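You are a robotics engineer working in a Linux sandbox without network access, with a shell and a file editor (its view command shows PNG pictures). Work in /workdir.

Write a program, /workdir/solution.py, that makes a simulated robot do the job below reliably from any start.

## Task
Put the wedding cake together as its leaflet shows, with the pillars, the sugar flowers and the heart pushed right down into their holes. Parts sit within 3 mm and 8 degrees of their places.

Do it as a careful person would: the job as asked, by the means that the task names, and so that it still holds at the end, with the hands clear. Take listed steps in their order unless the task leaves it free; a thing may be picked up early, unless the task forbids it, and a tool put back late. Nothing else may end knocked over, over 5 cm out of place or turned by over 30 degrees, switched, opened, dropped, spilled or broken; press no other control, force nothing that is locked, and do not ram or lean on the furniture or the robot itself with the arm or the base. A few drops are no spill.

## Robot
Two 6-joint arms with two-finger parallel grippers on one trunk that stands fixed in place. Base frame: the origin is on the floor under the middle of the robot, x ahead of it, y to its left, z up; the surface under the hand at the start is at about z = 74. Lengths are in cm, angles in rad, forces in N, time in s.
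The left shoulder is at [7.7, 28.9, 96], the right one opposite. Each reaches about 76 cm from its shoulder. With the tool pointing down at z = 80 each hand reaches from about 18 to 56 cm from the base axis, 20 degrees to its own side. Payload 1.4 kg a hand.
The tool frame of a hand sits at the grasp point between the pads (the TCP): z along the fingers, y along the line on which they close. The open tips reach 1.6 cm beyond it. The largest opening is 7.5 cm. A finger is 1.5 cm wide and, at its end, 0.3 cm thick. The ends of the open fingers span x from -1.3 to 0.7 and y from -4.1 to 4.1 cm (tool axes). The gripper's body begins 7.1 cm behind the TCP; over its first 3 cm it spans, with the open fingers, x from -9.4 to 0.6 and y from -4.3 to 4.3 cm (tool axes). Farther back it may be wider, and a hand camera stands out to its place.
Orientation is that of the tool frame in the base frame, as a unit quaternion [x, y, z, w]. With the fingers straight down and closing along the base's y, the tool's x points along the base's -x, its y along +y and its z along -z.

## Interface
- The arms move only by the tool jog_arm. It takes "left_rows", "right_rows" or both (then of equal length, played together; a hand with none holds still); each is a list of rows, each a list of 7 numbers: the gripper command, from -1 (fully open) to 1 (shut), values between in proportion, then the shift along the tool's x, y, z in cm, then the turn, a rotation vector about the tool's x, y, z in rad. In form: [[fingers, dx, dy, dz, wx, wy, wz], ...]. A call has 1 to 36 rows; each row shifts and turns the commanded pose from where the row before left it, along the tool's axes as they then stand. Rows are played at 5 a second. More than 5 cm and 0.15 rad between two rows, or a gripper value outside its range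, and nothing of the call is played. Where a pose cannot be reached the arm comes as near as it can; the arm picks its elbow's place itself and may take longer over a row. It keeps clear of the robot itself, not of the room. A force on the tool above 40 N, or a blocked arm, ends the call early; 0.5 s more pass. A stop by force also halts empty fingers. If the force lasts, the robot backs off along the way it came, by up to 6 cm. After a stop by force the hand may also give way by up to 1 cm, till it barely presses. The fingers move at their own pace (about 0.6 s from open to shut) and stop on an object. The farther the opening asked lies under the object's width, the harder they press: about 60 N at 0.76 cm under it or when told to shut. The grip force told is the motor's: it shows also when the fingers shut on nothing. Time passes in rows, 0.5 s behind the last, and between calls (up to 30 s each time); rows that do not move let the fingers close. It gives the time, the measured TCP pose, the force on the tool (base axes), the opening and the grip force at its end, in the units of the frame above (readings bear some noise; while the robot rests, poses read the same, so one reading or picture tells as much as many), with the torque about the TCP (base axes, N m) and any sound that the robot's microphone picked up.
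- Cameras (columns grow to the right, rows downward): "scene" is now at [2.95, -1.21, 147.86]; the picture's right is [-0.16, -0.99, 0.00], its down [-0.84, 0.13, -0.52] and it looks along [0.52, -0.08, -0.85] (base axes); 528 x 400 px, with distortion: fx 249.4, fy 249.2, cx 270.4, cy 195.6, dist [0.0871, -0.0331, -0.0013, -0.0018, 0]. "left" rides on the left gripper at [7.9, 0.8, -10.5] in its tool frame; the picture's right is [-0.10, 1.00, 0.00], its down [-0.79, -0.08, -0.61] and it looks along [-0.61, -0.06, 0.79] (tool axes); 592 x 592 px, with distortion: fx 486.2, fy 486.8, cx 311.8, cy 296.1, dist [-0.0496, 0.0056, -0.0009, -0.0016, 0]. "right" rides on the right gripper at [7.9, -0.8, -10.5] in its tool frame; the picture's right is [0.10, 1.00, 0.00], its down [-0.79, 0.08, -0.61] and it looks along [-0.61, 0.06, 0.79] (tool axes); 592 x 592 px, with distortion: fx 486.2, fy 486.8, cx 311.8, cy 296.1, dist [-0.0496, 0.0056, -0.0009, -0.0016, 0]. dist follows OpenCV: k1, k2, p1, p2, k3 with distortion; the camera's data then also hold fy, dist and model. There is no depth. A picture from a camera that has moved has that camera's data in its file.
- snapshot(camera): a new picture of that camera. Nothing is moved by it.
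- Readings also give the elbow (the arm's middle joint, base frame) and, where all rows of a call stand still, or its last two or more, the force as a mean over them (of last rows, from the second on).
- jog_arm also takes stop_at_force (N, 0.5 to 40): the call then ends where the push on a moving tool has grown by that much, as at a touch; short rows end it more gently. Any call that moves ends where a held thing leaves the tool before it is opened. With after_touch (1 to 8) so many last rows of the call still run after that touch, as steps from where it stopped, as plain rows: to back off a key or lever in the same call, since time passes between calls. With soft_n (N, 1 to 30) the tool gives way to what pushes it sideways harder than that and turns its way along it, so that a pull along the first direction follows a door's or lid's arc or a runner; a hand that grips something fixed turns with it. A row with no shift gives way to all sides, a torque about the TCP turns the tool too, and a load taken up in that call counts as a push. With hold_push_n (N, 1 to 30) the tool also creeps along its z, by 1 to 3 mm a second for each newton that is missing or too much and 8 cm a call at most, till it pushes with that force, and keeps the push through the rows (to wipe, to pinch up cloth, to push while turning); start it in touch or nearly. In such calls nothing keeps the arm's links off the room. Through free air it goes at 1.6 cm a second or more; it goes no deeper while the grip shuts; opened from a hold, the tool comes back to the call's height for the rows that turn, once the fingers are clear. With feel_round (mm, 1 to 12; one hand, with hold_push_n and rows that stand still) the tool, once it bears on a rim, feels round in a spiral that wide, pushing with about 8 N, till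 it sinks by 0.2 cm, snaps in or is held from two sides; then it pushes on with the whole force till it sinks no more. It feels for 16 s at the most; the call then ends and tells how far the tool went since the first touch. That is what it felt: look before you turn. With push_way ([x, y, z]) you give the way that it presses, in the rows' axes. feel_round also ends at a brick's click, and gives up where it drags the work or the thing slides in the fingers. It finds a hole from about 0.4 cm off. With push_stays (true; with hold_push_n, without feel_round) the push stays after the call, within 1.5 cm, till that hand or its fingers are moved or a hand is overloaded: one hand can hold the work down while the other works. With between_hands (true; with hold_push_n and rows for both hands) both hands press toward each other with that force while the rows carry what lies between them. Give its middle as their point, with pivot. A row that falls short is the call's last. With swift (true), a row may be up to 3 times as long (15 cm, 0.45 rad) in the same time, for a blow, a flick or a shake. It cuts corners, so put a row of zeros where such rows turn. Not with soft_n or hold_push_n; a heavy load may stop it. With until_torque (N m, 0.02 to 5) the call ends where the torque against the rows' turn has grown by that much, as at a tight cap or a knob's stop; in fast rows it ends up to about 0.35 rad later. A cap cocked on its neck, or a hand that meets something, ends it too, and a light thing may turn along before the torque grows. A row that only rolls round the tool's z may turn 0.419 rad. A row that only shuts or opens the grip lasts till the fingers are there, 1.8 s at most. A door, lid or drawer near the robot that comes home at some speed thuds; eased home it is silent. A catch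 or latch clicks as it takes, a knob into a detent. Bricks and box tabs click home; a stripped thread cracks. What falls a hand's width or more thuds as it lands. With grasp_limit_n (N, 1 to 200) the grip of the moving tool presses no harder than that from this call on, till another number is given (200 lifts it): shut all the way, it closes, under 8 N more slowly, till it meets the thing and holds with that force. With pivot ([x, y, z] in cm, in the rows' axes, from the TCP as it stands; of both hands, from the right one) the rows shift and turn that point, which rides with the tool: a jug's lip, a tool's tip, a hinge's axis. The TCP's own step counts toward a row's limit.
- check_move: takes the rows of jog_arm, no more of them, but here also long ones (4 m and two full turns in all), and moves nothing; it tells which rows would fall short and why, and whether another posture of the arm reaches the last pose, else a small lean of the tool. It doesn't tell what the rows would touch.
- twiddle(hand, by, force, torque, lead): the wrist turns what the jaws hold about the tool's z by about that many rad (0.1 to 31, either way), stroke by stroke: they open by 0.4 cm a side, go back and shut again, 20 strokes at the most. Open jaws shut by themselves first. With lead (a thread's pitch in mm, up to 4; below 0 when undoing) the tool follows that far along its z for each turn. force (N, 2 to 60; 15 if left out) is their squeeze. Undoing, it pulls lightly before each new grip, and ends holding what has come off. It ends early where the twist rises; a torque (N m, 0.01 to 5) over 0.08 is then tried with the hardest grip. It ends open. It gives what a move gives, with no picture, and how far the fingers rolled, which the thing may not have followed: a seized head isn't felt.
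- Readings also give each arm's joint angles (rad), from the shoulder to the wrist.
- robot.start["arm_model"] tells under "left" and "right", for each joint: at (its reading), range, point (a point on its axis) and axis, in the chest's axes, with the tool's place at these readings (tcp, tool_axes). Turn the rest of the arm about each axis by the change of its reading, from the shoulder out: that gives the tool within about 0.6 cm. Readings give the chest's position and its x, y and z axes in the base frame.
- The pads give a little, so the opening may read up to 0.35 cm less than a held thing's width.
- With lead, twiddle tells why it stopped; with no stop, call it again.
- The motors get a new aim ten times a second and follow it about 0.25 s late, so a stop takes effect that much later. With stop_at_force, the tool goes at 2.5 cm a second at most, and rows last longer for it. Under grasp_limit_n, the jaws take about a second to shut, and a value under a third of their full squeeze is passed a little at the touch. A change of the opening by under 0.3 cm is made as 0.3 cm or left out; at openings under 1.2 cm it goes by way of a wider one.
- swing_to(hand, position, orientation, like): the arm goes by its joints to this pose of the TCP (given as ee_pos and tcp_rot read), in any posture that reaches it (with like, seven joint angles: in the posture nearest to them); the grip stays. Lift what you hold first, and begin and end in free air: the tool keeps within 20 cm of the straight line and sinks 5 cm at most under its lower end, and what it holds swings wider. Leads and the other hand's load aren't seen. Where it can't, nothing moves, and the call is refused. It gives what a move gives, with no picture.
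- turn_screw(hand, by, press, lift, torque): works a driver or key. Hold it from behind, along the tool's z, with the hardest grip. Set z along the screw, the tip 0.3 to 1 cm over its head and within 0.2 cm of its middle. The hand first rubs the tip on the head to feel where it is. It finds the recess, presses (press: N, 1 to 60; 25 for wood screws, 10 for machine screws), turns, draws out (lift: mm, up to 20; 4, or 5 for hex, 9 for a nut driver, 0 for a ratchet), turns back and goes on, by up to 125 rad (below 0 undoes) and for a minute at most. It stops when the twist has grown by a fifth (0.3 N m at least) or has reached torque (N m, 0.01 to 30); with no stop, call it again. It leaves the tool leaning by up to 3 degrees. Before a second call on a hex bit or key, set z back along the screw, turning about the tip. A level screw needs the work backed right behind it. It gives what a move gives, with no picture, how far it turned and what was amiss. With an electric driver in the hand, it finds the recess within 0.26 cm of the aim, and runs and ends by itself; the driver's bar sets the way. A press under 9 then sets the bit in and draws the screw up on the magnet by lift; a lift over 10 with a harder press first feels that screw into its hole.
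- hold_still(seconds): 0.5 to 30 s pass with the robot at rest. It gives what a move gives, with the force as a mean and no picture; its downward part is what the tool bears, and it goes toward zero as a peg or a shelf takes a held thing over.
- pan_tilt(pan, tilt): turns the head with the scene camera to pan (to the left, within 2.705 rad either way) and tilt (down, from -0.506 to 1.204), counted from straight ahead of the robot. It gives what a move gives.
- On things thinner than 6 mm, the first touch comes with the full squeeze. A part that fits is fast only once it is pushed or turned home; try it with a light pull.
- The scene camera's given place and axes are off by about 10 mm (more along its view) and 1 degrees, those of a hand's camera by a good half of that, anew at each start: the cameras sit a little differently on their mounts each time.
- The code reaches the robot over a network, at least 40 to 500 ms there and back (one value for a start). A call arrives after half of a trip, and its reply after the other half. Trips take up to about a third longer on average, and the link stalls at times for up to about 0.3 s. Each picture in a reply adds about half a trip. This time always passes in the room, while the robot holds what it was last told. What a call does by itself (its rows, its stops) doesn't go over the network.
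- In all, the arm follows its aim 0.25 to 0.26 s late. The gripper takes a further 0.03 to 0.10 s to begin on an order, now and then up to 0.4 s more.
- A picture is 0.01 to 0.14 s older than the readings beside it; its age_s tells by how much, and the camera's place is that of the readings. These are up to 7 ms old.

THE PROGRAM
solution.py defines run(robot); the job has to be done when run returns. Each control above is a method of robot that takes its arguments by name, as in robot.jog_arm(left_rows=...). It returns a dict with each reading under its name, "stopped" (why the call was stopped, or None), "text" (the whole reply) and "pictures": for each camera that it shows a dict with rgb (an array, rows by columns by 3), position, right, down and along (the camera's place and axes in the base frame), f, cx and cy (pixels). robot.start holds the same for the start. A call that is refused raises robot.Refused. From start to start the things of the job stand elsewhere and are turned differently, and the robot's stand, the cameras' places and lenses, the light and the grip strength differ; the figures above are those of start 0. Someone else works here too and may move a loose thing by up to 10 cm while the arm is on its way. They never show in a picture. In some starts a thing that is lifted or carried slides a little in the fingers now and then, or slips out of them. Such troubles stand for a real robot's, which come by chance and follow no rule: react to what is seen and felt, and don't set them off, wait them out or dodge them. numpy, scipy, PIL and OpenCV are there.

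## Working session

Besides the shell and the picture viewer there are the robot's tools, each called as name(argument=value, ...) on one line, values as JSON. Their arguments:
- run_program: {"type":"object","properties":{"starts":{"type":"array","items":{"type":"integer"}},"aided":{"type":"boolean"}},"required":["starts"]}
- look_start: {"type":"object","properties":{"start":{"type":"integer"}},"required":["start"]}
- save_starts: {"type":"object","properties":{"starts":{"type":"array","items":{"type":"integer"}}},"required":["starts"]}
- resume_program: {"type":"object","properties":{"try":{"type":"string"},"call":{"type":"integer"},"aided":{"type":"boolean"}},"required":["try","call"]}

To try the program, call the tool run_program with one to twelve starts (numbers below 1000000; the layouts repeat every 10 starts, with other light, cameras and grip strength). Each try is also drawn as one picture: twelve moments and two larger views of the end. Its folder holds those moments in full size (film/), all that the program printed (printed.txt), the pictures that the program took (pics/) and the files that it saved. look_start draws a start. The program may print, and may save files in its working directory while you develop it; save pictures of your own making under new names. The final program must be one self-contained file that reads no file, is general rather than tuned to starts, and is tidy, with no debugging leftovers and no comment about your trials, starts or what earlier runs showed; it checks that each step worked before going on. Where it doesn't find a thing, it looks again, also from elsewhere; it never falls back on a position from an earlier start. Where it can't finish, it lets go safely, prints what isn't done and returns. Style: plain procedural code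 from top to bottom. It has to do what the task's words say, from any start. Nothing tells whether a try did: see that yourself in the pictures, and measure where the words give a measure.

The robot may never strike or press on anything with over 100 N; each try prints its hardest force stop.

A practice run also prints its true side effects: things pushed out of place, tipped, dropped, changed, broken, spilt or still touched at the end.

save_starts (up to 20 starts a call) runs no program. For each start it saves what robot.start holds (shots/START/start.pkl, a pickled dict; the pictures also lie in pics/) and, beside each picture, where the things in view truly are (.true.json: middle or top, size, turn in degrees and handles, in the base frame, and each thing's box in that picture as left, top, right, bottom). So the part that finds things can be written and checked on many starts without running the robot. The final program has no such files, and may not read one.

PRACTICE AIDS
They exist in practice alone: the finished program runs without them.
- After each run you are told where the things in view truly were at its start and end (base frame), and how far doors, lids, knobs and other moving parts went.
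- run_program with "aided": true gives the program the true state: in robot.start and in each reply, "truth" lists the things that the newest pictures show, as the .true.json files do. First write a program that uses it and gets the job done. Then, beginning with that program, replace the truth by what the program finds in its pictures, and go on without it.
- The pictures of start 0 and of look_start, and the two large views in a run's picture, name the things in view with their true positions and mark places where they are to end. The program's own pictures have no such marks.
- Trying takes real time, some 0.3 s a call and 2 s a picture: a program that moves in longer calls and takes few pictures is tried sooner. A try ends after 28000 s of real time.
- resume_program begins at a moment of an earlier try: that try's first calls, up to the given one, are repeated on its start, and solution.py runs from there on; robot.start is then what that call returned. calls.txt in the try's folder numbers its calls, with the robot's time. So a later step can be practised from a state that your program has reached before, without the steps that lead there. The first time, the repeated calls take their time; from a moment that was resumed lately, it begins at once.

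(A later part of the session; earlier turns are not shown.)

```bash
cd /workdir; cat dev/c8_fetch.py; cat dev/c15_parts.py
```

```text
# ---------------------------------------------------------------- fetching a part

def forget(world, thing):
    world.things = [other for other in world.things if other is not thing]


def loose(world, kind):
    return [thing for thing in world.things if thing.kind is kind and not thing.seated]


def at_risk(world, thing):
    """Whether a loose part lies on the cake or on the edge of the flower block, from where it may fall."""
    beside_block = distance_to([(*world.fixtures["block"][0][:-1], 999)], middle_of(thing) + 200 * UP)
    return thing.foot[2] > CAKE_TOP - 1 or abs(beside_block) < 0.6 * thing.kind.spot[1]


def look_round(world, arm, target, distance, count, without=None, steepness=0.8):
    """Pictures of the target from sides that differ as much as they can."""
    park(world, other_arm(world, arm))
    q, rays, distances = viewpoints(world, arm, target, distance, distance + 12)
    scores = 2 * np.minimum(open_view(world, arm, target, rays, without), 0.8) - 0.07 * distances + 0.5 * ease_of(q) \
        - 2 * np.abs(rays[:, 2] + steepness) + 3
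    views = []
    while len(views) < count:
        best = travel_to_best(world, arm, q, scores - 0.2 * norm(q - arm.q))
        if best is None:
            break
        views.append(look(world, arm))
        scores -= 3 * np.exp(-(norm(rays - rays[best]) / 0.55) ** 2)
    return views


def inspect(world, arm, thing):
    """Look closely at how a part lies. Gives it as it is now, or None if it isn't there."""
    arm.grip = -1.0
    views = look_round(world, arm, middle_of(thing), 18 + 1.5 * thing.kind.spot[1], 3, thing)
    forget(world, thing)
    seen = fit_thing(world, make_thing(thing.kind, thing.foot, thing.axis, thing.yaw), views, 2.0) if views else None
    for v in views: keep(v, 'inspect', thing=dev_thing(seen))  #D
    say('  inspect', arm.name, dev_thing(seen), 'was', middle_of(thing), dev_truth(world, seen))  #D
    if not seen or seen.quality < 0.3 or any(overlap(seen, other) for other in world.things):
        world.refuted.append(thing)
        return None
    if seen.kind is MIDDLE_TIER:
        seen.yaw = tier_turn(make_thing(MIDDLE_TIER, seen.foot), views)
        say('  yaw', seen.yaw and np.degrees(seen.yaw))  #D
        if seen.yaw is None:
            return None
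    world.things.append(seen)
    return seen


def holds(arm):
    """Whether the fingers are stopped at about the width of their load."""
    least, most = arm.load.widths
    return max(least - 0.4, 0.2) < arm.gap < 1.15 * most + 0.3


def let_go(world, arm, extra=1.0):
    """Ease off, open the fingers a little and draw back along them."""
    arm.load, arm.weight = None, 0.0
    play(world, arm, [arm.q])
    set_opening(world, arm, arm.gap + extra)
    slide(world, arm, arm.pos - 4.5 * arm.rot[:, 2], arm.rot, 0.35)


def pinch_dowel(world, arm):
    """Shut the fingers on the middle tier's dowel: hard enough to carry it, but so that the cake keeps no dent.

    They open again at once if they press too hard, or if they stall at the first touch, which tends to end that way.
    """
    limit, needed, touch = MIDDLE_TIER.squeeze + 0.7 * world.slips, 5.0 + 0.7 * world.slips, 1.055
    for attempt in range(14):
        set_opening(world, arm, (5.5, 3.1, 4.6, 4.2)[attempt % 4], grasp_limit_n=200)
        wait(world, 0.5)
        set_opening(world, arm, 0, grasp_limit_n=min(limit, 10))
        forces = [arm.squeeze]
        log = ['%.2f/%.1f' % (arm.gap, arm.squeeze)]  #D
        if arm.gap > max(touch, 0.92 + arm.squeeze / 79) and (attempt < 7 or arm.squeeze > 6.3):
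            say('  pinch', *log, 'hangs')  #D
            continue
        too_hard = arm.squeeze > 13 and arm.gap < touch - 0.17
        while len(forces) < 5 and not too_hard:
            wait(world, 0.5)
            too_hard = arm.squeeze > 19 or arm.squeeze > 13 and (arm.gap < 0.9 or forces[-1] > 13)
            forces.append(arm.squeeze)
            log.append('%.2f/%.1f' % (arm.gap, arm.squeeze))  #D
        say('  pinch', *log)  #D
        if too_hard:
            touch -= 0.03
        elif np.mean(forces[-2:]) > needed:
            return
        else:
            limit, needed = limit + 0.7, needed - 0.3
    set_opening(world, arm, 2.6)


def reach_for(world, arm, thing, rot, in_sight):
    """Bring the open fingers round the part, correcting by the hand's own camera. Tells whether they are there."""
    tried = any(norm(place - grip_point(thing)) < 1 for place, _ in arm.failed)
    for back in (2.0, 0.0):
        if in_sight:
            view = look(world, arm)
            shift, quality, _ = match(view, thing, 1.0)
            if quality < (0.08 if tried else 0.25) and back:
                keep(view, 'last', thing=dev_thing(thing)); say('  last look FAILS', shift, quality, _)  #D
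                return False
            shift = tier_shift(view, thing) if thing.kind is MIDDLE_TIER else shift * (quality > 0.25)
            keep(view, 'last', thing=dev_thing(thing)); say('  last look', shift, quality, _)  #D
            thing.foot = thing.foot + shift
        slide(world, arm, grip_point(thing) - rot @ PINCH - back * rot[:, 2], rot, 0.25)
    miss = nudge(world, arm, PINCH, grip_point(thing), 0.12, 0.15, 4)
    say('  at grip', -miss, arm.force)  #D
    if norm(miss) > 0.6:
        let_go(world, arm, 0)
    return norm(miss) <= 0.6


def grip(world, arm, thing, rot, in_sight=True):
    """Take the part and lift it clear. Tells whether the hand holds it."""
    kind = thing.kind
    arm.grip = 1 - open_gap(thing) / 3.75
    if not (park(world, other_arm(world, arm))
            and travel(world, arm, joints_for(arm, grip_point(thing) - rot @ PINCH - 4.5 * rot[:, 2], rot))
            and reach_for(world, arm, thing, rot, in_sight)):
        say('  not reached')  #D
        return False
    if kind is MIDDLE_TIER:
        pinch_dowel(world, arm)
    else:
        set_opening(world, arm, 0, grasp_limit_n=kind.squeeze)
        wait(world, 1.5 if kind in TIERS else 0.5)
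    frame = rot.T @ frame_of(thing)
    pinch = (thing.foot + thing.grip * thing.axis - arm.pos) @ arm.rot * [1, 0, 1]
    arm.load = Record(kind=kind, foot=pinch - thing.grip * frame[:, 2], frame=frame, widths=thing.widths, rays=[])
    if holds(arm):
        arm.weight = kind.weight
        top, rot = arm.pos + lift_for(world, thing) * UP, arm.rot
        slide(world, arm, top + 0.5 * UP, rot, 0.25)
        if arm.pos[2] < top[2] - 0.5:
            slide(world, arm, top + 1.5 * UP, rot, 0.25)
    keep(look(world, arm), 'lifted'); say('  lifted gap', arm.gap, arm.squeeze, 'lean', np.arctan2(-frame[0, 2], -frame[2, 2]), 'pinch', pinch, dev_truth(world, held(arm)))  #D
    if holds(arm):
        forget(world, thing)
        return True
    world.slips += kind is MIDDLE_TIER and arm.weight > 0 and world.slips < 2
    let_go(world, arm, open_gap(thing) - arm.gap)
    return False


def free_spots(world, room):
    """Places on the table with so much room round them, spread over it."""
    points = grid_around(*world.cake[:2], 24, 55)[::3, ::3].reshape(-1, 3) + TABLE_Z * UP
    inside = np.array([cv2.pointPolygonTest(world.table, tuple(point[:2]), True) for point in points])
    solids = [(*solid[:-1], 999) for solid in solids_of(world, world.things)]
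    spare = np.minimum(distance_to(solids, points + 200 * UP), inside - 1) - room
    scores = np.where(spare > 0, np.minimum(spare, 2.5) - 0.1 * norm(points[:, :2] - [32, 0]), -99)
    spots = []
    while len(spots) < 10 and scores.max() > -99:
        spots.append(points[scores.argmax()])
        scores[norm(points - spots[-1]) < 7] = -99
    return spots


def lay_down(world, arm, merits):
    """Put the held part on the table so that it can be taken anew, in a better way."""
    load, kind = arm.load, arm.load.kind
    headings, leans = (a.ravel() for a in np.meshgrid(HEADINGS[::2], np.radians(np.arange(-50, 66, 5.0))))
    rest = np.pi / 2 if kind in (HEART, PILLAR) else LYING * (kind in FLOWERS)
    rots = np.vstack([leaning(headings, leans), turn(2, HEADINGS) @ load.frame.T])
    axes, width = rots @ load.frame[:, 2], load.widths[1]
    tilts = np.arccos(axes[:, 2].clip(-1, 1))
    points = np.vstack([points for _, points in kind.looks] + [0 * UP]) - kind.middle * UP
    heights = 0.15 - np.array([(points @ tipped_to(axis)[2]).min() for axis in axes])
    middle, options = load.foot + kind.middle * load.frame[:, 2], []
    for spot in free_spots(world, kind.spot[1] + 1.8):
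        pos = spot + heights[:, None] * UP - rots @ middle
        room = rate(world, arm, pos, rots, ((0, 0, width + 1.5), (3, 0, width), (0, 4.5, width + 1.5)))
        scores = np.where(room < 0.8, -99, 0.3 * room - 3 * np.abs(tilts - rest + 0.1 * (kind in FLOWERS)))
        for _ in range(6 if rest else 1):
            best = scores.argmax()
            if scores[best] < -50:
                break
            way = unit(axes[best] * [1, 1, 0])
            thing = posed(make_thing(kind, spot), np.sin(rest) * way + np.cos(rest) * UP, np.arctan2(way[1], way[0]))
            thing.foot[2] += resting_height(world, thing) - middle_of(thing)[2]
            options.append((scores[best] + max(best_grasp(world, thing, merits).score, -2), thing, pos[best], rots[best]))
            scores[unit(axes * [1, 1, 0]) @ way > 0.8] = -99
    if options:
        scores, things, pos, rots = zip(*options)
        best = travel_to_best(world, arm, joints_for(arm, np.array(pos) + 3 * UP, np.array(rots)), np.array(scores) - max(scores))
        if best is not None:
            slide(world, arm, pos[best] + 0.5 * UP, rots[best], 0.3)
            nudge(world, arm, 0 * UP, pos[best], 0.4, 0.12, 3)
            say('  lay down', dev_thing(things[best]), 'score', scores[best], 'tilt', np.degrees(np.arccos((rots[best] @ load.frame)[2, 2])), 'n', len(options), arm.pos - pos[best])  #D
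            let_go(world, arm, 1.5)
            world.things.append(things[best])
            return
    say('  NO LAY DOWN', len(options))  #D
    let_go(world, arm)


def plan_fetch(world, things, merits):
    """The best grip on any of these parts: one that leads to the seat (`direct`), or else one for laying it down anew."""
    for rank, planner in enumerate((lambda world, thing: best_grasp(world, thing, merits), grasp_to_lay_down, grasp_in_corner)):
        plan = max((planner(world, thing) for thing in things), key=lambda plan: plan.score)
        plan.direct, plan.rank = rank == 0, rank
        if plan.score > 0:
            break
    return plan


def fetch(world, seat):
    """Get a part for the seat into a hand that can put it there. Gives that arm, or None."""
    kind, merits = seat.kind, seat_merits(world, seat)
    say('FETCH', kind.name, seat.point, {h: m.max(1).round(1) for h, m in merits.items()})  #D
    for _ in range(10):
        for _ in range(2):
            if not loose(world, kind):
                find_again(world, kind)
        things = loose(world, kind)
        if not things:
            break
        plan = plan_fetch(world, [thing for thing in things if at_risk(world, thing)] or things, merits)
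        arm = plan.arm if plan.score > -4 else world.arms[HANDS[int(plan.thing.foot[1] < 0)]]
        thing, rank = inspect(world, arm, plan.thing), plan.rank
        if not thing:
            find_again(world, kind, middle_of(plan.thing))
            continue
        plan = plan_fetch(world, [thing], merits)
        if plan.rank > rank and plan_fetch(world, loose(world, kind), merits).rank < plan.rank:
            continue
        say('  plan', plan.score, plan.rank, plan.score > -4 and plan.arm.name + str(plan.rank or '') + 's' * (plan.grip == 1), 't', world.reply['time_s'])  #D
        if plan.score > -4:
            thing.grip, thing.widths = plan.grip, plan.widths
            if grip(world, plan.arm, thing, plan.rot):
                if plan.direct:
                    return plan.arm
                lay_down(world, plan.arm, merits)
            else:
                plan.arm.failed.append((grip_point(thing), plan.rot))
            thing.grip, thing.widths = kind.grip, kind.widths
    return None


# ---------------------------------------------------------------- the parts

GREEN, BLUE, WHITE, WOOD, LEAF, YELLOW, PINK, RED, DARK = 2 ** np.arange(9)
PINCH = np.array([-0.15, 0.0, 1.0])  # the point between the pads at which parts are held


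def ring(radius, degrees):
    return radius * np.column_stack([np.cos(np.radians(degrees)), np.sin(np.radians(degrees)), np.zeros(len(degrees))])


def turned(*profile):
    """Points on a body of revolution, from its (height, radius) pairs."""
    return np.vstack([ring(radius, np.arange(0, 360, 22.5)) + height * UP for height, radius in profile])


STEM = ((0, 0.15), (0.12, 0.25), (1.4, 0.25))
BUD_HOLES = ring(4.5, [60, 300, 180]) + 6.7 * UP


def flower(name, count, colour, radius, height, grip):
    head = turned(*[(2.3 + (height - 2.3) * h, radius * r) for h, r in
                    ((0, 0.4), (0.18, 0.78), (0.42, 1), (0.68, 0.95), (0.88, 0.68), (1, 0.3))])
    return Record(name=name, count=count, shape=((0, 2.4, 0.25), (2.4, height, radius)), grip=grip,
                  widths=(1.3 * radius, 2 * radius), squeeze=40, lean=0.5, headings=HEADINGS, turns=36,
                  fallen=((-UP, 0.02),), weight=0, depth=2.4, edge=STEM, ribbon=None, holes=None, middle=(2.3 + height) / 2,
                  spot=(colour | LEAF, radius, (75.2, 76.2, 77.4, 78.2)),
                  looks=((colour, head), (WHITE, turned((0, 0.25), (2.0, 0.25))),
                         (LEAF, turned((2.15, 0.3), (2.45, 0.55 * radius)))))


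# shape: cylinders (from, to, radius) above the foot. grip: the height at which it is gripped.
# fallen: an axis that it may have when it has fallen over, and how unlikely that is.
# widths: the least and most that it measures there. lean, headings: how the hand best leans on it, from which sides.
# turns: in how many turns about its axis it looks the same. depth: how far it goes into or over its place.
# edge: the profile (height, radius) of its lower end. ribbon: the same of a tier's ribbon's upper edge.
# holes: the places and the width of the holes in its top.
# spot: the colour, radius and levels at which its `middle` is searched. looks: convex pieces and their colours.
LARGE_ROSE = flower("large rose", 1, RED, 2.05, 5.4, 3.9)
ROSE = flower("rose", 6, PINK, 1.35, 4.4, 3.55)
BUD = flower("rosebud", 3, YELLOW, 1.15, 4.1, 3.45)
HEART_EDGE = ((0.3, 2.4), (1.75, 3.85), (2.05, 4.55), (1.75, 5.3), (1.0, 5.55))
HEART = Record(name="heart", count=1, shape=((0, 2.6, 0.3), (2.6, 5.6, 2.1)), grip=4.6,
               widths=(0.7, 4.1), squeeze=30, lean=0.55, headings=HEADINGS[::9], turns=2,
               fallen=((AHEAD, 0.2),), weight=0, depth=1.6, edge=STEM, ribbon=None, holes=None,
               middle=4.2, spot=(YELLOW, 1.2, (74.8, 79.8)),
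               looks=((YELLOW, np.array([(x, side * y, z) for y, z in HEART_EDGE for x in (-0.35, 0.35) for side in (-1, 1)])),
                      (YELLOW, turned((1.6, 0.55), (2.5, 0.55)))))
PILLAR = Record(name="pillar", count=3, shape=((0, 12.5, 0.8),), grip=9.0,
                widths=(1.3, 1.6), squeeze=40, lean=0.3, headings=HEADINGS, turns=36,
                fallen=((AHEAD, 0.1),), weight=0, depth=7.0, edge=((0, 0.52), (0.6, 0.8), (3.5, 0.8)), ribbon=None,
                holes=([12.5 * UP], 1.05), middle=8.0, spot=(WHITE, 0.8, (74.8, 82.5)), looks=((WHITE, turned((3.0, 0.8), (12.5, 0.8))),))
COLLAR = Record(name="collar", count=3, shape=((0, 1.6, 1.35),), grip=1.1,
                widths=(2.2, 2.7), squeeze=40, lean=0.4, headings=HEADINGS, turns=36,
                fallen=(), weight=0, depth=5.5, edge=((0, 1.35), (1.6, 1.35)), ribbon=None, holes=None,
                middle=0.8, spot=(YELLOW, 1.45, (75.0,)),
                looks=((YELLOW, turned((0, 1.35), (1.6, 1.35))), (~YELLOW, turned((0.9, 0.55)))))
MIDDLE_TIER = Record(name="middle tier", count=1,
                     shape=((0, 1.0, 5.0), (1.0, 1.4, 6.9), (1.4, 6.7, 6.1), (6.7, 9.5, 0.6)), grip=7.9,
                     widths=(0.9, 1.2), squeeze=7.9, lean=0.6, headings=HEADINGS[3::6], turns=3,
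                     fallen=(), weight=4.0, depth=1.0, edge=((1.0, 6.9), (1.4, 6.9)), ribbon=(2.95, 6.0),
                     holes=(BUD_HOLES, 0.6), middle=4.0, spot=(WHITE | PINK, 6.8, (78.0,)),
                     looks=((WHITE | PINK, turned((1.0, 6.9), (1.4, 6.9), (6.3, 6.1), (6.7, 5.7))),))
TOP_TIER = Record(name="top tier", count=1, shape=((0, 5.2, 2.85),), grip=3.9,
                  widths=(4.3, 5.5), squeeze=4, lean=0.5, headings=HEADINGS, turns=36,
                  fallen=(), weight=0.75, depth=2.8, edge=((0, 2.9), (0.3, 2.95)), ribbon=(1.5, 2.75),
                  holes=([5.2 * UP], 0.6), middle=2.6, spot=(WHITE | PINK, 3.0, (76.6,)),
                  looks=((WHITE | PINK, turned((0.1, 2.95), (4.9, 2.75), (5.2, 2.45))),))
FLOWERS = (LARGE_ROSE, ROSE, BUD)
TIERS = (MIDDLE_TIER, TOP_TIER)  # these are soft, and narrower along the closing line while they are gripped
KINDS = (*TIERS, PILLAR, HEART, COLLAR, *FLOWERS)


def make_thing(kind, foot, axis=UP, yaw=0.0):
    return Record(kind=kind, foot=np.array(foot, float), axis=unit(axis), yaw=yaw, grip=kind.grip, widths=kind.widths,
                  squash=np.eye(3), seated=False, quality=0.0)


def middle_of(thing):
    return thing.foot + thing.kind.middle * thing.axis


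def tipped_to(axis):
    """The least rotation that takes the vertical to this axis."""
    hinge = np.array([-axis[1], axis[0], 0.0])
    return rotation((unit(hinge) if norm(hinge) > 1e-6 else np.array([1.0, 0, 0])) * np.arctan2(norm(hinge), axis[2]))


def frame_of(thing):
    return tipped_to(thing.axis) @ turn(2, thing.yaw)


def held(arm):
    """The arm's load, which is known in the tool frame, as a thing in the base frame."""
    frame = arm.rot @ arm.load.frame
    spoke = frame[:, 0] @ tipped_to(frame[:, 2])
    thing = make_thing(arm.load.kind, arm.pos + arm.rot @ arm.load.foot, frame[:, 2], np.arctan2(spoke[1], spoke[0]))
    if thing.kind in TIERS:
        thing.squash -= np.clip(1 - (arm.gap + 0.03) / thing.kind.widths[1], 0, 0.25) * np.outer(arm.rot[:, 1], arm.rot[:, 1])
    return thing
```

```bash
cd /workdir; for s in 80 81 82 83 85 86 87 88 89 94; do echo == $s; grep -n -i 'pinch' runs/066_start$s/printed.txt | cut -c1-150 | head -30; done
```

```text
== 80
== 81
== 82
== 83
== 85
== 86
== 87
== 88
== 89
== 94
```

```bash
cd /workdir; ls runs/066_start80 | head; cat dev/sm dev/st; cat dev/x_dev.py | head -80
```

```text
calls.txt
film
film.png
glides.pkl
log.pkl
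log.txt
pics
printed.txt
solution.py
w0.pkl
#!/usr/bin/env python3
# one line per start: for each step the number of fetch inspections / tries and trouble marks
import sys,glob,re
for d in sorted(glob.glob('/workdir/runs/%s*'%sys.argv[1])):
    try: L=open(d+'/log.txt').read().split('\n')
    except Exception: continue
    out=[]; cur=''
    for l in L:
        s=l.strip()
        if s.startswith('=== CHECKPOINT'): out.append(cur); cur=s.split()[2]+':'
        for k,c in (('inspect','i'),('lay down','L'),('NO LAY','N'),('FIND AGAIN','F'),('TAKE BACK','B'),('PUT FAILED','P'),('no route','R'),('!!','!'),('CRASH','CRASH'),('lifted','g')):
            if s.startswith(k): cur+=c
        if s.startswith('TRY'): cur+='+' if ' IN ' in s else '-'
        if s.startswith('RESULT') and s.endswith('False'): cur+='=FAIL'
    out.append(cur)
    print(d.split('/')[-1],' '.join(o for o in out if not o.endswith(':ig+')), '| last', [l for l in L if 'CHECKPOINT' in l][-1:][0][15:] if any('CHECKPOINT' in l for l in L) else '')
#!/bin/bash
# st RUN STEP [exclude regex] [max lines]
awk -v n=$2 '/=== CHECKPOINT/{f=($3==n)} f' /workdir/runs/$1/log.txt | grep -Ev "${3:-^    sight|^    turn|^  watch|^FETCH|quality|holes}" | cut -c1-${W:-150} | head -${4:-40}


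import pickle, time, io
DEV = Record(log=[], f=None, truth=None, off=np.zeros(3), n=0, keep=True, glides=[], nudges=[])
def say(*a):
    if DEV.f is None: DEV.f = open('log.txt', 'w')
    def fmt(x):
        if isinstance(x, float): return '%.2f' % x
        if isinstance(x, np.ndarray): return '[' + ' '.join(('%.2f' % v).replace('0.', '.', int(abs(v) < .995)) for v in x.ravel()) + ']'
        if isinstance(x, (tuple, list)): return '(' + ' '.join(map(fmt, x)) + ')'
        if isinstance(x, dict): return ' '.join('%s:%s' % (k, fmt(v)) for k, v in x.items())
        return str(x)
    print(*map(fmt, a), file=DEV.f, flush=True)
NAMES = {'middle tier': 'middle cake tier', 'top tier': 'top cake tier', 'pillar': 'cake pillar', 'collar': 'pillar collar', 'rose': 'sugar rose', 'large rose': 'large sugar rose', 'rosebud': 'sugar rosebud', 'heart': 'heart topper'}
def dev_thing(t): return t and (t.kind.name, t.foot.copy(), t.axis.copy(), float(t.yaw), float(t.quality))
def dev_truth(world, thing):
    if not thing or not DEV.truth: return ''
    c = thing.foot + thing.axis * thing.kind.shape[-1][1] / 2
    L = [t for t in DEV.truth if t['name'] == NAMES[thing.kind.name]]
    if not L: return 'T?'
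    t = min(L, key=lambda t: norm(np.array(t['centre']) + DEV.off - c))
    return ('T', np.array(t['centre']) + DEV.off - c, 'tilt', t.get('tilt', 0), 'yaw', t.get('yaw'))
def keep(view, tag=None, **kw):
    d = {k: v for k, v in vars(view).items() if k not in ('arm', 'rgb', 'colours')}
    if DEV.keep: pickle.dump(dict(d, hand=view.arm.name if view.arm else None, errors=view.arm.errors if view.arm else None, table=getattr(view.arm, 'table_colour', None), tag=tag, step=DEV.n, truth=DEV.truth, off=DEV.off, png=cv2.imencode('.jpg', view.rgb[..., ::-1], [1, 97, cv2.IMWRITE_JPEG_SAMPLING_FACTOR, cv2.IMWRITE_JPEG_SAMPLING_FACTOR_444])[1], **kw), open('log.pkl', 'ab'))
    return view
def note(reply):
    return [x for x in reply['text'].split('\n') if not x.startswith(('left_', 'right_', 'chest', 'head pan', 'time_s', 'stops so far', 'left joints', 'right joints')) and x.strip()]
class Spy:
    def __init__(s, robot): s.r, s.start, s.Refused, s.calls = robot, robot.start, robot.Refused, 0
    def __getattr__(s, name):
        def call(**k):
            if s.calls > getattr(DEV, 'budget', 2600): raise RuntimeError('BUDGET')
            r = getattr(s.r, name)(**k); s.calls += 1; DEV.truth = r.get('truth') or DEV.truth
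            if name != 'snapshot' and (r['stopped'] or note(r)): say('!!', name, r['time_s'], str(r['stopped'])[:90], str(note(r))[:170])
            return r
        return call
class Pk(pickle.Pickler):
    def persistent_id(s, o): return o.name if any(o is k for k in KINDS) else None
class Un(pickle.Unpickler):
    def persistent_load(s, n): return next(k for k in KINDS if k.name == n)
def checkpoint(world, n):
    d = {k: v for k, v in vars(world).items() if k not in ('robot', 'reply')}
    pickle.dump((DEV.glides, DEV.nudges), open('glides.pkl', 'wb'))
    Pk(open('w%s.pkl' % n, 'wb')).dump((d, DEV.off)); say('=== CHECKPOINT', n, 'call', world.robot.calls, 't', world.reply['time_s'], 'cpu', time.process_time())
def resume(robot, run, n, call=0):
    d, DEV.off = Un(open('/workdir/runs/%s/w%s.pkl' % (run, n), 'rb')).load(); w = Record(robot=Spy(robot), **d); w.robot.calls = call
    for a in w.arms.values():
        if a.trail.ndim == 2: a.trail, a.droop = a.trail.mean(0), (a.trail[1] - a.trail[0]) / 2; a.stiction = a.trail * 1.1
    for t in w.things: t.squash = np.eye(3); t.grip, t.widths = t.kind.grip, t.kind.widths; t.seated = getattr(t, 'seated', None) or bool(getattr(t, 'seat', None))
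    take_readings(w, robot.start); blind(w); w.seats = seats_of(w); upgrade(w); return w
def upgrade(w):
    for k, v in dict(refuted=[], slips=0).items(): vars(w).setdefault(k, v)
    for a in w.arms.values(): vars(a).setdefault('failed', []); vars(a).setdefault('give', np.array([1, 1.1, 1, 1.2, 1.2, 1]))
    return w
def blind(w):
    if 'truth' in w.robot.start and not getattr(w, 'blind', 0): w.blind = 1; w.robot.pan_tilt(pan=2.6, tilt=-.5); w.robot.snapshot(camera='scene')
def fresh(robot):
    w = Record(robot=Spy(robot), arms={h: make_arm(robot.start, h) for h in HANDS}, things=[], fixtures={}, refuted=[], slips=0, random=np.random.default_rng(0))
    take_readings(w, robot.start); say('ready', get_ready(w), w.cake, w.reply['time_s'])
    c = [t for t in DEV.truth or [] if t['name'] == 'bottom cake tier']
    if c: DEV.off = np.array([*(w.cake[:2] - c[0]['centre'][:2]), 0])
    blind(w); survey(w)
    for t in w.things: say('  found', dev_thing(t))
    w.seats = seats_of(w); return w
def steps(w, which):
    for n in which:
        DEV.n = n; checkpoint(w, n); ok = place(w, n); say('RESULT', n, w.seats[n].kind.name, ok)
        if not ok: return
    checkpoint(w, n + 1)
    for a in w.arms.values(): a.grip = -1.; park(w, a)
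def restart(robot, prefix, n):
    """the checkpoint of the run with this prefix on the same layout, for a fresh start"""
    import glob
    T = {t['name']: t['centre'] for t in robot.start['truth']}; best = None
    for d in glob.glob('/workdir/runs/%s*/w%s.pkl' % (prefix, n)):
        w = Un(open(d, 'rb')).load()[0]
        m = norm(w['cake'][:2] - T['bottom cake tier'][:2]) + sum(min(norm(t.foot[:2] - T[NAMES[k.name]][:2]) for t in w['things'] if t.kind is k) for k in TIERS if NAMES[k.name] in T and any(t.kind is k for t in w['things']))
        if best is None or m < best[0]: best = m, d
    d, DEV.off = Un(open(best[1], 'rb')).load(); w = Record(robot=Spy(robot), **d); say('restart', best)
```

```bash
cd /workdir; for s in 80 81 82 83 85 86 87 88 89 94; do echo == $s; grep -i 'pinch [0-9]' runs/066_start$s/log.txt | cut -c1-150 | head -30; done; for s in 065_start7{5,6,7,8,9} 065_start84; do echo == $s; grep -i 'pinch [0-9]' runs/$s/log.txt | cut -c1-150 | head -30; done
```

```text
== 80
  pinch 0.81/34.8
  pinch 0.87/10.5 0.81/6.3 0.81/5.4 0.81/5.8 0.81/6.0
== 81
  pinch 1.05/4.0 1.05/4.5 1.05/5.0 1.02/5.0 1.02/4.5
  pinch 1.15/6.2 hangs
  pinch 1.05/5.6 1.02/4.9 1.02/7.0 0.97/8.0 0.97/7.7
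== 82
  pinch 1.03/4.7 1.03/4.0 1.03/4.0 1.01/3.7 1.01/3.9
  pinch 1.03/5.7 1.01/4.8 1.01/4.4 1.01/4.4 1.01/4.6
  pinch 1.03/5.7 1.01/4.8 0.96/8.5 0.96/8.0 0.96/8.1
== 83
  pinch 1.15/7.9 hangs
  pinch 1.04/5.7 1.04/4.3 1.04/4.4 1.04/4.6 1.04/4.9
  pinch 1.04/6.0 1.04/4.6 1.04/4.4 0.98/8.2 0.98/7.1
== 85
  pinch 0.84/28.1
  pinch 0.95/8.8 0.89/5.5 0.89/5.8 0.89/4.8 0.89/5.2
  pinch 0.92/10.0 0.86/6.0 0.86/5.7 0.86/6.2 0.86/6.2
== 86
  pinch 0.87/23.3
  pinch 1.05/7.6 hangs
  pinch 0.90/18.8 0.87/8.5 0.87/8.9 0.87/8.9 0.87/8.6
  pinch 0.96/4.8 0.96/4.2 0.96/4.2 0.96/3.5 0.96/3.6
  pinch 1.26/4.7 hangs
  pinch 1.20/9.9 hangs
  pinch 1.20/6.7 hangs
  pinch 1.20/8.5 hangs
  pinch 1.26/4.2 hangs
  pinch 1.20/9.7 hangs
  pinch 1.20/7.2 hangs
  pinch 1.05/9.1 1.02/7.3 1.02/7.4 1.02/7.6 1.02/7.5
  pinch 0.99/9.1 0.93/5.9 0.93/6.0 0.93/5.4 0.93/6.1
== 87
  pinch 1.05/4.2 1.04/3.5 1.03/3.2 1.01/5.5 1.01/4.4
  pinch 1.03/4.0 1.01/5.2 1.00/4.3 1.00/4.2 1.00/4.6
  pinch 1.03/6.4 1.00/4.6 0.97/9.5 0.94/7.9 0.94/7.8
== 88
  pinch 1.13/7.6 hangs
  pinch 1.07/4.5 hangs
  pinch 1.01/3.9 1.01/3.7 1.01/3.7 1.01/3.9 1.01/3.9
  pinch 0.99/5.0 0.99/5.6 0.99/4.8 0.99/4.9 0.99/4.7
== 89
  pinch 0.96/3.8 0.99/5.2 0.99/4.6 0.99/5.1 0.99/5.4
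== 94
  pinch 1.03/6.7 1.00/5.2 1.00/4.8 1.00/4.2 1.00/4.3
  pinch 1.03/5.2 1.00/4.9 1.00/4.3 1.00/4.4 0.97/8.4
  pinch 1.08/7.0 hangs
  pinch 1.40/6.7 hangs
  pinch 1.11/5.7 hangs
  pinch 1.22/9.0 hangs
  pinch 1.38/6.0 hangs
  pinch 1.32/6.9 hangs
  pinch 1.35/6.4 hangs
  pinch 1.35/5.5 1.16/8.7 1.08/5.4 1.08/5.0 1.08/4.6
  pinch 1.35/6.4 hangs
  pinch 1.19/15.3 hangs
  pinch 1.32/5.7 1.00/20.1
  pinch 1.35/8.3 hangs
  pinch 1.32/9.4 hangs
  pinch 1.35/7.0 hangs
== 065_start75
== 065_start76
  pinch 0.99/5.3 0.99/6.0 0.99/5.7 0.99/5.9 0.99/5.7
== 065_start77
  pinch 1.02/5.2 1.02/5.4 1.02/5.2 1.02/5.5 1.02/4.9
== 065_start78
  pinch 1.04/4.5 1.04/3.9 1.04/3.5 1.04/3.9 1.04/3.4
  pinch 1.07/4.1 hangs
  pinch 1.01/4.7 1.01/4.3 1.01/4.4 1.01/4.1 1.01/4.5
  pinch 0.99/6.6 0.96/6.6 0.96/6.4 0.96/6.8 0.96/6.2
== 065_start79
== 065_start84
  pinch 1.01/6.0 0.99/5.4 0.99/4.7 0.99/4.4 0.99/4.2
  pinch 0.99/5.4 0.99/5.0 0.99/5.2 0.99/4.8 0.99/5.3
```

```bash
cd /workdir; cat dev/c85_seat.py
```

```text
# ---------------------------------------------------------------- aiming a held part at its seat

HOVER = 1.1


def carried(world, arm, foot, axis):
    """The tool's pose in which its load has this foot and axis, and the yaw of its seat if that matters."""
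    thing = held(arm)
    period = 2 * np.pi / thing.kind.turns
    off = (thing.yaw - world.cake[2] + period / 2) % period - period / 2
    rot = tipped_to(axis) @ turn(2, thing.yaw - off * (period > 1)) @ arm.load.frame.T
    return foot - rot @ arm.load.foot, rot


def in_the_open(world, point, eyes):
    """How widely the lines of sight from these places to the point pass the parts on the cake."""
    way = point + unit(eyes - point)[..., None, :] * np.arange(1.0, 16, 0.5)[:, None]
    return distance_to(solids_of(world, [thing for thing in world.things if thing.seated]), way).min(-1)


def come_over(world, arm, seat):
    """Bring the held part upright over its seat. Tells whether it got there."""
    load = arm.load
    rots = turn(2, world.cake[2] + np.linspace(0, 2 * np.pi, load.kind.turns, endpoint=False)) @ load.frame.T
    hover = seat.point + 1.5 * UP
    scores = seat_scores(world, arm, seat, load.foot, rots) \
        + 0.6 * np.clip(in_the_open(world, hover, hover + rots @ (arm.cam_pos - load.foot)) - 0.8, -1, 0)
    park(world, other_arm(world, arm))
    best = travel_to_best(world, arm, joints_for(arm, seat.point + 2.4 * UP - rots @ load.foot, rots), scores)
    say('  over', best is not None and (scores[best], np.degrees(np.arctan2(*rots[best, 1::-1, 2]))), 't', world.reply['time_s'])  #D
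    load.known, load.anchored, world.watching = np.eye(3), False, False
    return best is not None and holds(arm)


def in_picture(arm, q, points):
    """The share of the points that the arm's camera shows, clear of its fingers, in each of these postures."""
    pos, rot = true_pose(arm, q)
    local = ((points - pos[:, None]) @ rot - arm.cam_pos) @ arm.cam_rot
    x, y = np.abs(local[..., 0] / local[..., 2]), local[..., 1] / local[..., 2]
    return ((x < 0.52) & (y > -0.55) & ((y < -0.17) | (x < 0.18) & (y < 0.15))).mean(1)


def watch(world, arm, seat):
    """Bring the other hand's camera to where it best adds to what is known of the load's place."""
    watcher, (height, radius) = other_arm(world, arm), seat.kind.edge[-1]
    watcher.grip = -1.0
    target = seat.point + 0.5 * UP
    q, rays, distances = viewpoints(world, watcher, target, 18 + radius, 34 + radius)
    doubt = np.einsum("ni,ij,nj->n", rays, arm.load.known, rays) ** -0.5
    points = np.vstack([seat.marks, seat.point + turned((HOVER, radius), (HOVER + height, radius))])
    room = np.minimum(open_view(world, watcher, target, rays), open_view(world, watcher, target + UP, rays) + 0.3)
    scores = np.interp(room, (-2, 0.45, 1.3), (-12, 2, 3)) - 0.07 * distances + 0.5 * ease_of(q) \
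        - 3 * np.abs(rays[:, 2] + seat.steepness) - np.log(doubt / doubt.min(initial=9)) + 4 * in_picture(watcher, q, points) - 3
    middles, radii = arm_balls(arm, arm.q, arm.gap)
    in_the_way = between_arms(arm_balls(watcher, q, 7.5), (middles - (seat.travel + 2) * UP, radii)) < 5.5
    behind = target + rays * (TABLE_Z + 1 - target[2] - HOVER) / rays[:, 2:] + HOVER * UP
    scores -= 4 * in_the_way + (distance_to(world.fixtures["leaflet"], behind) < 0.9)
    for ray in arm.load.rays:
        scores -= 1.5 * np.exp(-(norm(rays - ray) / 0.4) ** 2)
    best = travel_to_best(world, watcher, q, scores)
    say('  watch', best is not None and (rays[best], distances[best], scores[best]), 't', world.reply['time_s'])  #D
    world.watching, world.view_shift = best is not None, None
    arm.load.rays += [rays[best]] if world.watching else []


def blur(load, by):
    """The load's place has become less sure by so much."""
    load.known = np.linalg.inv(np.linalg.inv(load.known) + by ** 2 * np.eye(3))


def doubt_of(load):
    return np.linalg.eigvalsh(np.linalg.inv(load.known)[:2, :2])[1] ** 0.5


def learn(arm, ways, amounts, errors):
    """Take in that the load's foot lies by these amounts farther along these directions than was thought."""
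    ways = ways / errors[:, None]
    arm.load.known = arm.load.known + ways.T @ ways
    arm.load.foot = arm.load.foot + np.linalg.solve(arm.load.known, ways.T @ (amounts / errors)) @ arm.rot


def hides(thing, view, point):
    """Whether the thing's lower end comes between the camera and the point."""
    height, radius = thing.kind.edge[-1]
    local = (point + np.outer(np.arange(0, 15, 0.2), unit(view.pos - point)) - thing.foot) @ frame_of(thing)
    return ((norm(local[:, :2]) < radius) & (local[:, 2] > thing.kind.edge[0][0] - 0.15) & (local[:, 2] < height)).any()


def sight(world, arm, eye, seat, reach):
    """Measure the held part against the holes at its seat in one picture. Gives how far off it was thought to be."""
    load, thing = arm.load, held(arm)
    if eye is arm and load.kind not in TIERS and in_the_open(world, thing.foot + 0.4 * UP, arm.pos + arm.rot @ arm.cam_pos) < 0.3:
        say('    sight hidden')  #D
        return 0.0
    view = look(world, eye)
    if eye is arm and load.kind is MIDDLE_TIER:
        off = held_turn(thing, view)
        keep(view, 'yaw', thing=dev_thing(thing), squash=thing.squash); say('    turn', off and np.degrees(off), 'yaw', np.degrees(thing.yaw + (off or 0)), dev_truth(world, thing))  #D
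        load.frame = load.frame @ turn(2, off)
        return 0.0
    error = None if eye is arm else world.view_shift
    if error is None:
        error = hole_shift(view, [mark for mark in seat.marks if not hides(thing, view, mark)], seat.width, 0.9)
    if error is not None:
        view.pos, load.anchored = view.pos + error, True
        if eye is not arm:
            world.view_shift = error
    shift, axis, clarity = (trace_ribbon if load.kind in TIERS else trace)(view, thing, reach)
    keep(view, 'sight', guess=dev_thing(thing), squash=thing.squash, fit=(thing.foot + shift, axis), marks=seat.marks, width=seat.width, reach=reach, anchored=error is not None)  #D
    if clarity > 0.1 and (error is not None or reach > 0.9):
        ray = unit(thing.foot - view.pos)
        side = unit(np.cross(axis, ray))
        ways = np.array([side, np.cross(ray, side)])
        learn(arm, ways, ways @ shift, np.array([0.03, 0.05 + 0.03 * load.kind.edge[-1][1]]) + 0.22 * (error is None))
        share = 0.5 if eye is arm and reach < 0.9 else 0.8
        load.frame = rotation(share * np.cross(thing.axis, axis) @ arm.rot) @ load.frame
    say('    sight', eye.name[0], error, float(clarity), 'moved', shift, 'tip', held(arm).foot - seat.point, 'axis', held(arm).axis)  #D
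    return norm(held(arm).foot - thing.foot)


def measure(world, arm, seat, reach, viewpoints_left):
    """Measure the held part with both hands' cameras, from further viewpoints while it is in doubt or seems far off.

    Gives the last correction.
    """
    correction = sight(world, arm, arm, seat, reach)
    for moves in range(viewpoints_left + 1):
        if moves or not world.watching:
            watch(world, arm, seat)
        if world.watching:
            correction = sight(world, arm, other_arm(world, arm), seat, reach)
        if correction > 0.8 and moves < viewpoints_left:
            reach = 1.0
            blur(arm.load, 0.6)
            sight(world, arm, arm, seat, reach)
        elif doubt_of(arm.load) < 0.1:
            break
    return correction


def sinking_way(arm):
    """Where the load's foot goes for each cm that it rises when only the shoulder turns."""
    lever = levers(arm, arm.load.foot)[:, 1]
    return lever / lever[2]


def sink(world, arm, z, press):
    """Lower the load's foot to this height and press on a little, by the shoulder alone so that it keeps its aim."""
    lead = (arm.trail * strain(arm, arm.q))[1]
    for extra in (0.0, 0.4):
        depth = held(arm).foot[2] - z + press + extra
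        step = -depth / levers(arm, arm.load.foot)[2, 1]
        shares = np.append(np.linspace(0, 1, int(abs(depth) / 0.55) + 3)[1:], [1, 1])
        play(world, arm, arm.q + np.outer(np.append(step * shares + lead, step), np.eye(6)[1]))
        if held(arm).foot[2] < z + 0.12:
            break


def aim(world, arm, seat, landing, axis):
    """Hold the part so that it will sink to this place with this axis. Tells whether it is known to be there."""
    load, correction = arm.load, 0.0
    slide(world, arm, *carried(world, arm, landing + (HOVER + 0.6) * sinking_way(arm), axis), 0.25)
    blur(load, 0.2)
    for step in range(8):
        correction = measure(world, arm, seat, 1.0 if doubt_of(load) > 0.3 or correction > 0.6 else 0.5, 2 if step < 3 else 0)
        foot = held(arm).foot
        goal = landing + sinking_way(arm) * np.clip(foot[2] - landing[2], HOVER - 0.3, HOVER + 0.3)
        pos, rot = carried(world, arm, goal, axis)
        twist = rotvec(rot @ arm.rot.T)
        say('   aim', step, 'miss', foot - goal, 'twist', twist, 'doubt', doubt_of(load), dev_truth(world, held(arm)))  #D
        if not holds(arm) or step and not load.anchored:
            return False
        if norm(twist[:2]) > 0.2 and clearance(world, arm, joints_for(arm, pos, rot), arm.gap) < 0.3:
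            return False
        if step < 4 and norm(twist / [0.06, 0.06, 0.008 * load.kind.turns]) > 1:
            slide(world, arm, pos, rot, 0.25)
            blur(load, 0.12 + 0.5 * norm(twist))
        elif norm(foot - goal) < 0.08 + 0.01 * step and correction < 0.3:
            break
        else:
            nudge(world, arm, load.foot, landing + sinking_way(arm) * HOVER, 0.05, 0.25, 3)
            blur(load, 0.04 + correction / 2)
    return doubt_of(load) < 0.3 and norm(foot - goal) < 0.3


# ---------------------------------------------------------------- putting a part in its seat

def lower(world, arm, foot):
    slide(world, arm, foot - arm.rot @ arm.load.foot, arm.rot, 0.15, touching=True)


def push_home(world, arm, seat):
    """Push the part down, harder each time, till it is as deep as it should be."""
    bottom = seat.point - seat.travel * UP
    for beyond in (0.5,) if seat.kind is COLLAR else (0.5, 1.2, 2.5):
        lower(world, arm, bottom - beyond * UP)
        say('  push', held(arm).foot - bottom, arm.force, arm.gap, dev_truth(world, make_thing(seat.kind, bottom)))  #D
        if held(arm).foot[2] < bottom[2] + 0.2:
            break


def fit_stem(world, arm, seat, point):
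    """Put a stem or a pillar into its hole. Tells whether it went in."""
    if not aim(world, arm, seat, point, UP):
        return False
    sink(world, arm, point[2], 0.45)
    lower(world, arm, point - 1.3 * UP)
    say('  probe', held(arm).foot - seat.point, arm.force, dev_truth(world, held(arm)))  #D
    if held(arm).foot[2] > point[2] - 0.6:
        return False
    push_home(world, arm, seat)
    return True


def fit_collar(world, arm, seat, point):
    """Hook a collar's low edge beside the pillar's top, swing it against the pillar and tip it down over it."""
    low = arm.side * unit(levers(arm, arm.load.foot)[:, 0])
    slanted = unit(UP + 0.25 * low)
    if not aim(world, arm, seat, point + 0.3 * low - 0.07 * unit(arm.rot[:, 2] * [1, 1, 0]), slanted):
        return False
    sink(world, arm, point[2] - 0.1, 0.35)
    say('  sunk', held(arm).foot - seat.point, dev_truth(world, make_thing(COLLAR, seat.point)))  #D
    lever, lead = levers(arm, arm.load.foot), arm.trail * strain(arm, arm.q)
    swing, drop = -arm.side * (0.9 / norm(lever[:, 0]) + lead[0]), -0.6 / lever[2, 1] + lead[1]
    shares = np.clip(np.arange(1, 10)[:, None] / [4, 3] - [0, 1.5], 0, 1)
    play(world, arm, arm.q + shares * [swing, drop] @ np.eye(2, 6))
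    glide(world, arm, [joints_for(arm, *carried(world, arm, point - push * low - depth * UP, axis))
                       for push, depth, axis in ((0.4, 0.7, slanted), (0.3, 1.1, UP), (0.0, 1.3, UP))], 0.15, touching=True)
    say('  tipped', held(arm).foot - seat.point, arm.force, dev_truth(world, held(arm)))  #D
    if held(arm).foot[2] > point[2] - 0.6:
        return False
    push_home(world, arm, seat)
    return True


def fit_middle_tier(world, arm, seat, point):
    """Slant the tier and put two pegs into their pillars, then let it tip level between loosened fingers."""
    low = max(unit(BUD_HOLES * [1, 1, 0]) @ turn(2, world.cake[2]).T, key=lambda way: abs(way @ arm.rot[:, 1]))
    slanted = unit(UP + 0.17 * low)
    landing = point + 2.3 * (low - norm(held(arm).squash @ arm.rot[:, 1]) * tipped_to(slanted) @ low)
    if not aim(world, arm, seat, landing, slanted):
        return False
    T = lambda s: (keep(look(world, other_arm(world, arm)), 'tier'), say('  ', s, held(arm).foot - landing, arm.force, arm.gap, dev_truth(world, make_thing(MIDDLE_TIER, seat.point - UP))))  #D
    sink(world, arm, landing[2] - 0.65, 0.15)
    T('sunk')  #D
    if held(arm).foot[2] > landing[2] - 0.4:
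        return False
    pos, rot, arm.weight = arm.pos, arm.rot, 0.0
    leaning_on = arm.q + joints_for(arm, pos + low, rot) - joints_for(arm, pos, rot)
    play(world, arm, [leaning_on])
    T('preload')  #D
    arm.grip = 1 - 1.45 / 3.75
    play(world, arm, [leaning_on] * 14)
    T('caged')  #D
    for way in (1.4, 2.0, 2.6):
        slide(world, arm, pos - way * low, rot, 0.15, touching=True)
        view = look(world, other_arm(world, arm))
        view.pos = view.pos + (0 if world.view_shift is None else world.view_shift)
        axis = trace_ribbon(view, make_thing(MIDDLE_TIER, seat.point - 0.9 * UP), 1.2)[1]
        T(('level', axis))  #D
        if axis @ low < 0.05:
            break
    return True


def fit_top_tier(world, arm, seat, point):
    """Bring the top tier's hole right onto the end of the dowel. Once let go, it slides down by itself."""
    if not aim(world, arm, seat, seat.point, UP):
        return False
    sink(world, arm, seat.point[2] + 0.1, 0.05)
    keep(look(world, other_arm(world, arm)), 'tier'); say('  sunk', held(arm).foot - seat.point, arm.force, dev_truth(world, make_thing(TOP_TIER, seat.point)))  #D
    return norm((held(arm).foot - seat.point)[:2]) < 0.17 + 0.4 * norm(point - seat.point)


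def shows_ribbon(view, tier):
    """Whether the picture shows pink where the tier's ribbon faces the camera."""
    height, radius = tier.kind.ribbon
    facing = np.degrees(np.arctan2(*(view.pos - tier.foot)[1::-1]))
    points = tier.foot + ring(radius, facing + np.linspace(-50, 50, 15)) + (height - np.array([0.4, 0.7, 1.0]))[:, None, None] * UP
    return sample(view, points, colours(view) & (PINK | RED) > 0).mean() > 0.3


def shows_in_place(view, thing, slack):
    """Whether the picture shows the part upright in its place, at most so much too high."""
    if thing.kind.holes:
        holes, width = thing.foot + thing.kind.holes[0] @ frame_of(thing).T, thing.kind.holes[1]
        errors = [hole_shift(view, [hole], width, 1.2) for hole in holes]
        level = all(error is not None for error in errors) and np.ptp(errors, axis=0)[2] < 0.35
        say('  holes', errors)  #D
        shift = -np.mean(errors, 0) if level else None
        if level and thing.kind is TOP_TIER and not shows_ribbon(view, make_thing(TOP_TIER, thing.foot + shift)):
            shift = None
    else:
        shift, quality, _ = match(view, thing, 1.2)
        say('  quality', quality, _)  #D
        shift = shift if quality > 0.25 else None
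    keep(view, 'sits', thing=dev_thing(thing)); say('  SITS', shift, dev_truth(DEV, thing))  #D
    return shift is not None and shift[2] < slack and norm(shift) < 0.9


def sits(world, arm, thing):
    """Whether the part is seen to be down in its place: by the other hand's camera, or else from further sides."""
    watcher = other_arm(world, arm)
    if world.watching and world.view_shift is not None:
        view = look(world, watcher)
        view.pos = view.pos + world.view_shift
        if shows_in_place(view, thing, 0.3):
            return True
    arm.grip = -1.0
    return any(shows_in_place(view, thing, 0.4) for eye in (watcher, arm, watcher)
               for view in look_round(world, eye, grip_point(thing), 20 + thing.kind.spot[1], 2, thing, 0.4))


def put(world, arm, seat):
    """Put the held part in its seat, trying a little to the side if it won't go. Tells whether it sits there."""
    kind = seat.kind
    fit = {COLLAR.name: fit_collar, MIDDLE_TIER.name: fit_middle_tier, TOP_TIER.name: fit_top_tier}.get(kind.name, fit_stem)
    if not come_over(world, arm, seat):
        return False
    for attempt in range(7):
        entered = fit(world, arm, seat, seat.point + ring(0.1 * attempt ** 0.5 * (attempt > 1), [137.5 * attempt])[0])
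        say('  TRY', attempt, held(arm).foot - seat.point, 'IN' if entered else 'out', arm.gap, 't', world.reply['time_s'])  #D
        if entered:
            left, rot = held(arm), arm.rot
            let_go(world, arm, 2.5 if kind is MIDDLE_TIER else 1.0)
            thing = make_thing(kind, seat.point - kind.depth * UP, UP, world.cake[2])
            world.things.append(thing)
            thing.seated = sits(world, arm, thing)
            if thing.seated:
                return True
            forget(world, thing)
            say('  TAKE BACK')  #D
            if not (grip(world, arm, left, rot, in_sight=False) and come_over(world, arm, seat)):
                return False
        elif not (holds(arm) and arm.load.anchored) or held(arm).axis[2] < 0.95 and not come_over(world, arm, seat):
            return False
        else:
            world.watching = False
        blur(arm.load, 0.4)
    return False
```

```bash
cd /workdir; ls -t dev/*.py | head -30 | tr '\n' ' '; echo; cat dev/e_tier.py; cat dev/e44.py; sed -n '/^def set_opening/,/^def look/p' dev/c2_move.py; ls runs | cut -d_ -f1 | uniq -c | tail -22 | tr '\n' ' '
```

```text
dev/c8_fetch.py dev/c4_plan.py dev/c5_grasp.py dev/mock.py dev/c55_see.py dev/c6_start.py dev/c3_cal.py dev/c15_parts.py dev/c2_move.py dev/e49.py dev/e48.py dev/e47.py dev/e46.py dev/e45.py dev/c85_seat.py dev/e44.py dev/e43.py dev/c9_run.py dev/x_dev.py dev/c1_kin.py dev/c7_aim.py dev/e42.py dev/e41.py dev/t_yaw.py dev/off.py dev/t_tr.py dev/t_fl.py dev/ins.py dev/e40.py dev/e39.py 
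def to_dowel(w):
    thing = loose(w, MIDDLE_TIER)[0]; merits = seat_merits(w, w.seats[13])
    for _ in range(4):
        arm = plan_fetch(w, [thing], merits).arm; seen = inspect(w, arm, thing)
        if not seen: find_again(w, MIDDLE_TIER, middle_of(thing)); thing = loose(w, MIDDLE_TIER)[0]; continue
        thing = seen; plan = plan_fetch(w, [thing], merits); rot = plan.rot; arm = plan.arm; park(w, other_arm(w, arm))
        arm.grip = 1 - 2.6 / 3.75; travel(w, arm, joints_for(arm, grip_point(thing) - rot @ PINCH - 4.5 * rot[:, 2], rot))
        if match(look(w, arm), thing, 1.0)[1] > .25: break
    for back in (2., 0.):
        s = tier_shift(look(w, arm), thing)
        if s is not None: thing.foot = thing.foot + s
        slide(w, arm, grip_point(thing) - rot @ PINCH - back * rot[:, 2], rot, .25)
    nudge(w, arm, PINCH, grip_point(thing), .1, .15, 3)
    return arm, thing, rot
def spacing(w, arm, t):
    v = look(w, arm); H = t.foot + BUD_HOLES @ frame_of(t).T; H = H[np.argsort(norm(H - v.pos))[:2]]
    got = [find_hole(v, h, .6, 1.2) for h in H]
    return np.nan if any(g is None for g in got) else float(norm(got[0] - got[1]) / 7.794)
def run(robot):
    w = restart(robot, '047', 13); arm, thing, rot = to_dowel(w)
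    gf = lambda: '%.2f/%.1f' % (arm.gap, arm.squeeze)
    s0 = spacing(w, arm, thing); dent = 0
    for L, a in [(7.9, 4.5), (7.9, 3.0), (7, 4.5), (7.9, 5.5)] * 5:
        set_opening(w, arm, a, grasp_limit_n=200); wait(w, .5); g = arm.gap; t0 = w.reply['time_s']
        set_opening(w, arm, 0, grasp_limit_n=L); r = [gf(), '%.1fs' % (w.reply['time_s'] - t0)]; F = [0, arm.squeeze]
        if arm.gap > 1.06: r.append('WIDE')
        else:
          while len(F) < 5 or max(F[-2:]) > 13:
            if arm.squeeze > 13 and (arm.gap < 0.9 or F[-2] > 13): r.append('BAD'); break
            wait(w, .5); F.append(arm.squeeze); r.append(gf())
        if max(F) > 19 or arm.gap < .93:
            set_opening(w, arm, 2.6); wait(w, 2); dent = 1 - spacing(w, arm, thing) / s0; r.append('dent %.0f' % (100 * dent))
        say('L', L, '%.1f' % g, *r)
        if not dent < .06: break
    arm.grip = 1 - 2.8 / 3.75; slide(w, arm, arm.pos - 5 * rot[:, 2], rot, .3)
def set_opening(world, arm, gap, **options):
    arm.grip = float(np.clip(1 - gap / 3.75, -1, 1))
    take_readings(world, world.robot.jog_arm(**{arm.name + "_rows": [[arm.grip, 0, 0, 0, 0, 0, 0]]}, **options))


def wait(world, seconds):
    take_readings(world, world.robot.hold_still(seconds=seconds))


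def look(world, arm=None):
     10 045       4 046      10 047       3 048       4 049       3 050       6 051      10 052       8 053       4 054       6 055      10 056       5 057       8 058       5 059       5 060       2 061       4 062       6 063       3 064       6 065      10 066 
```

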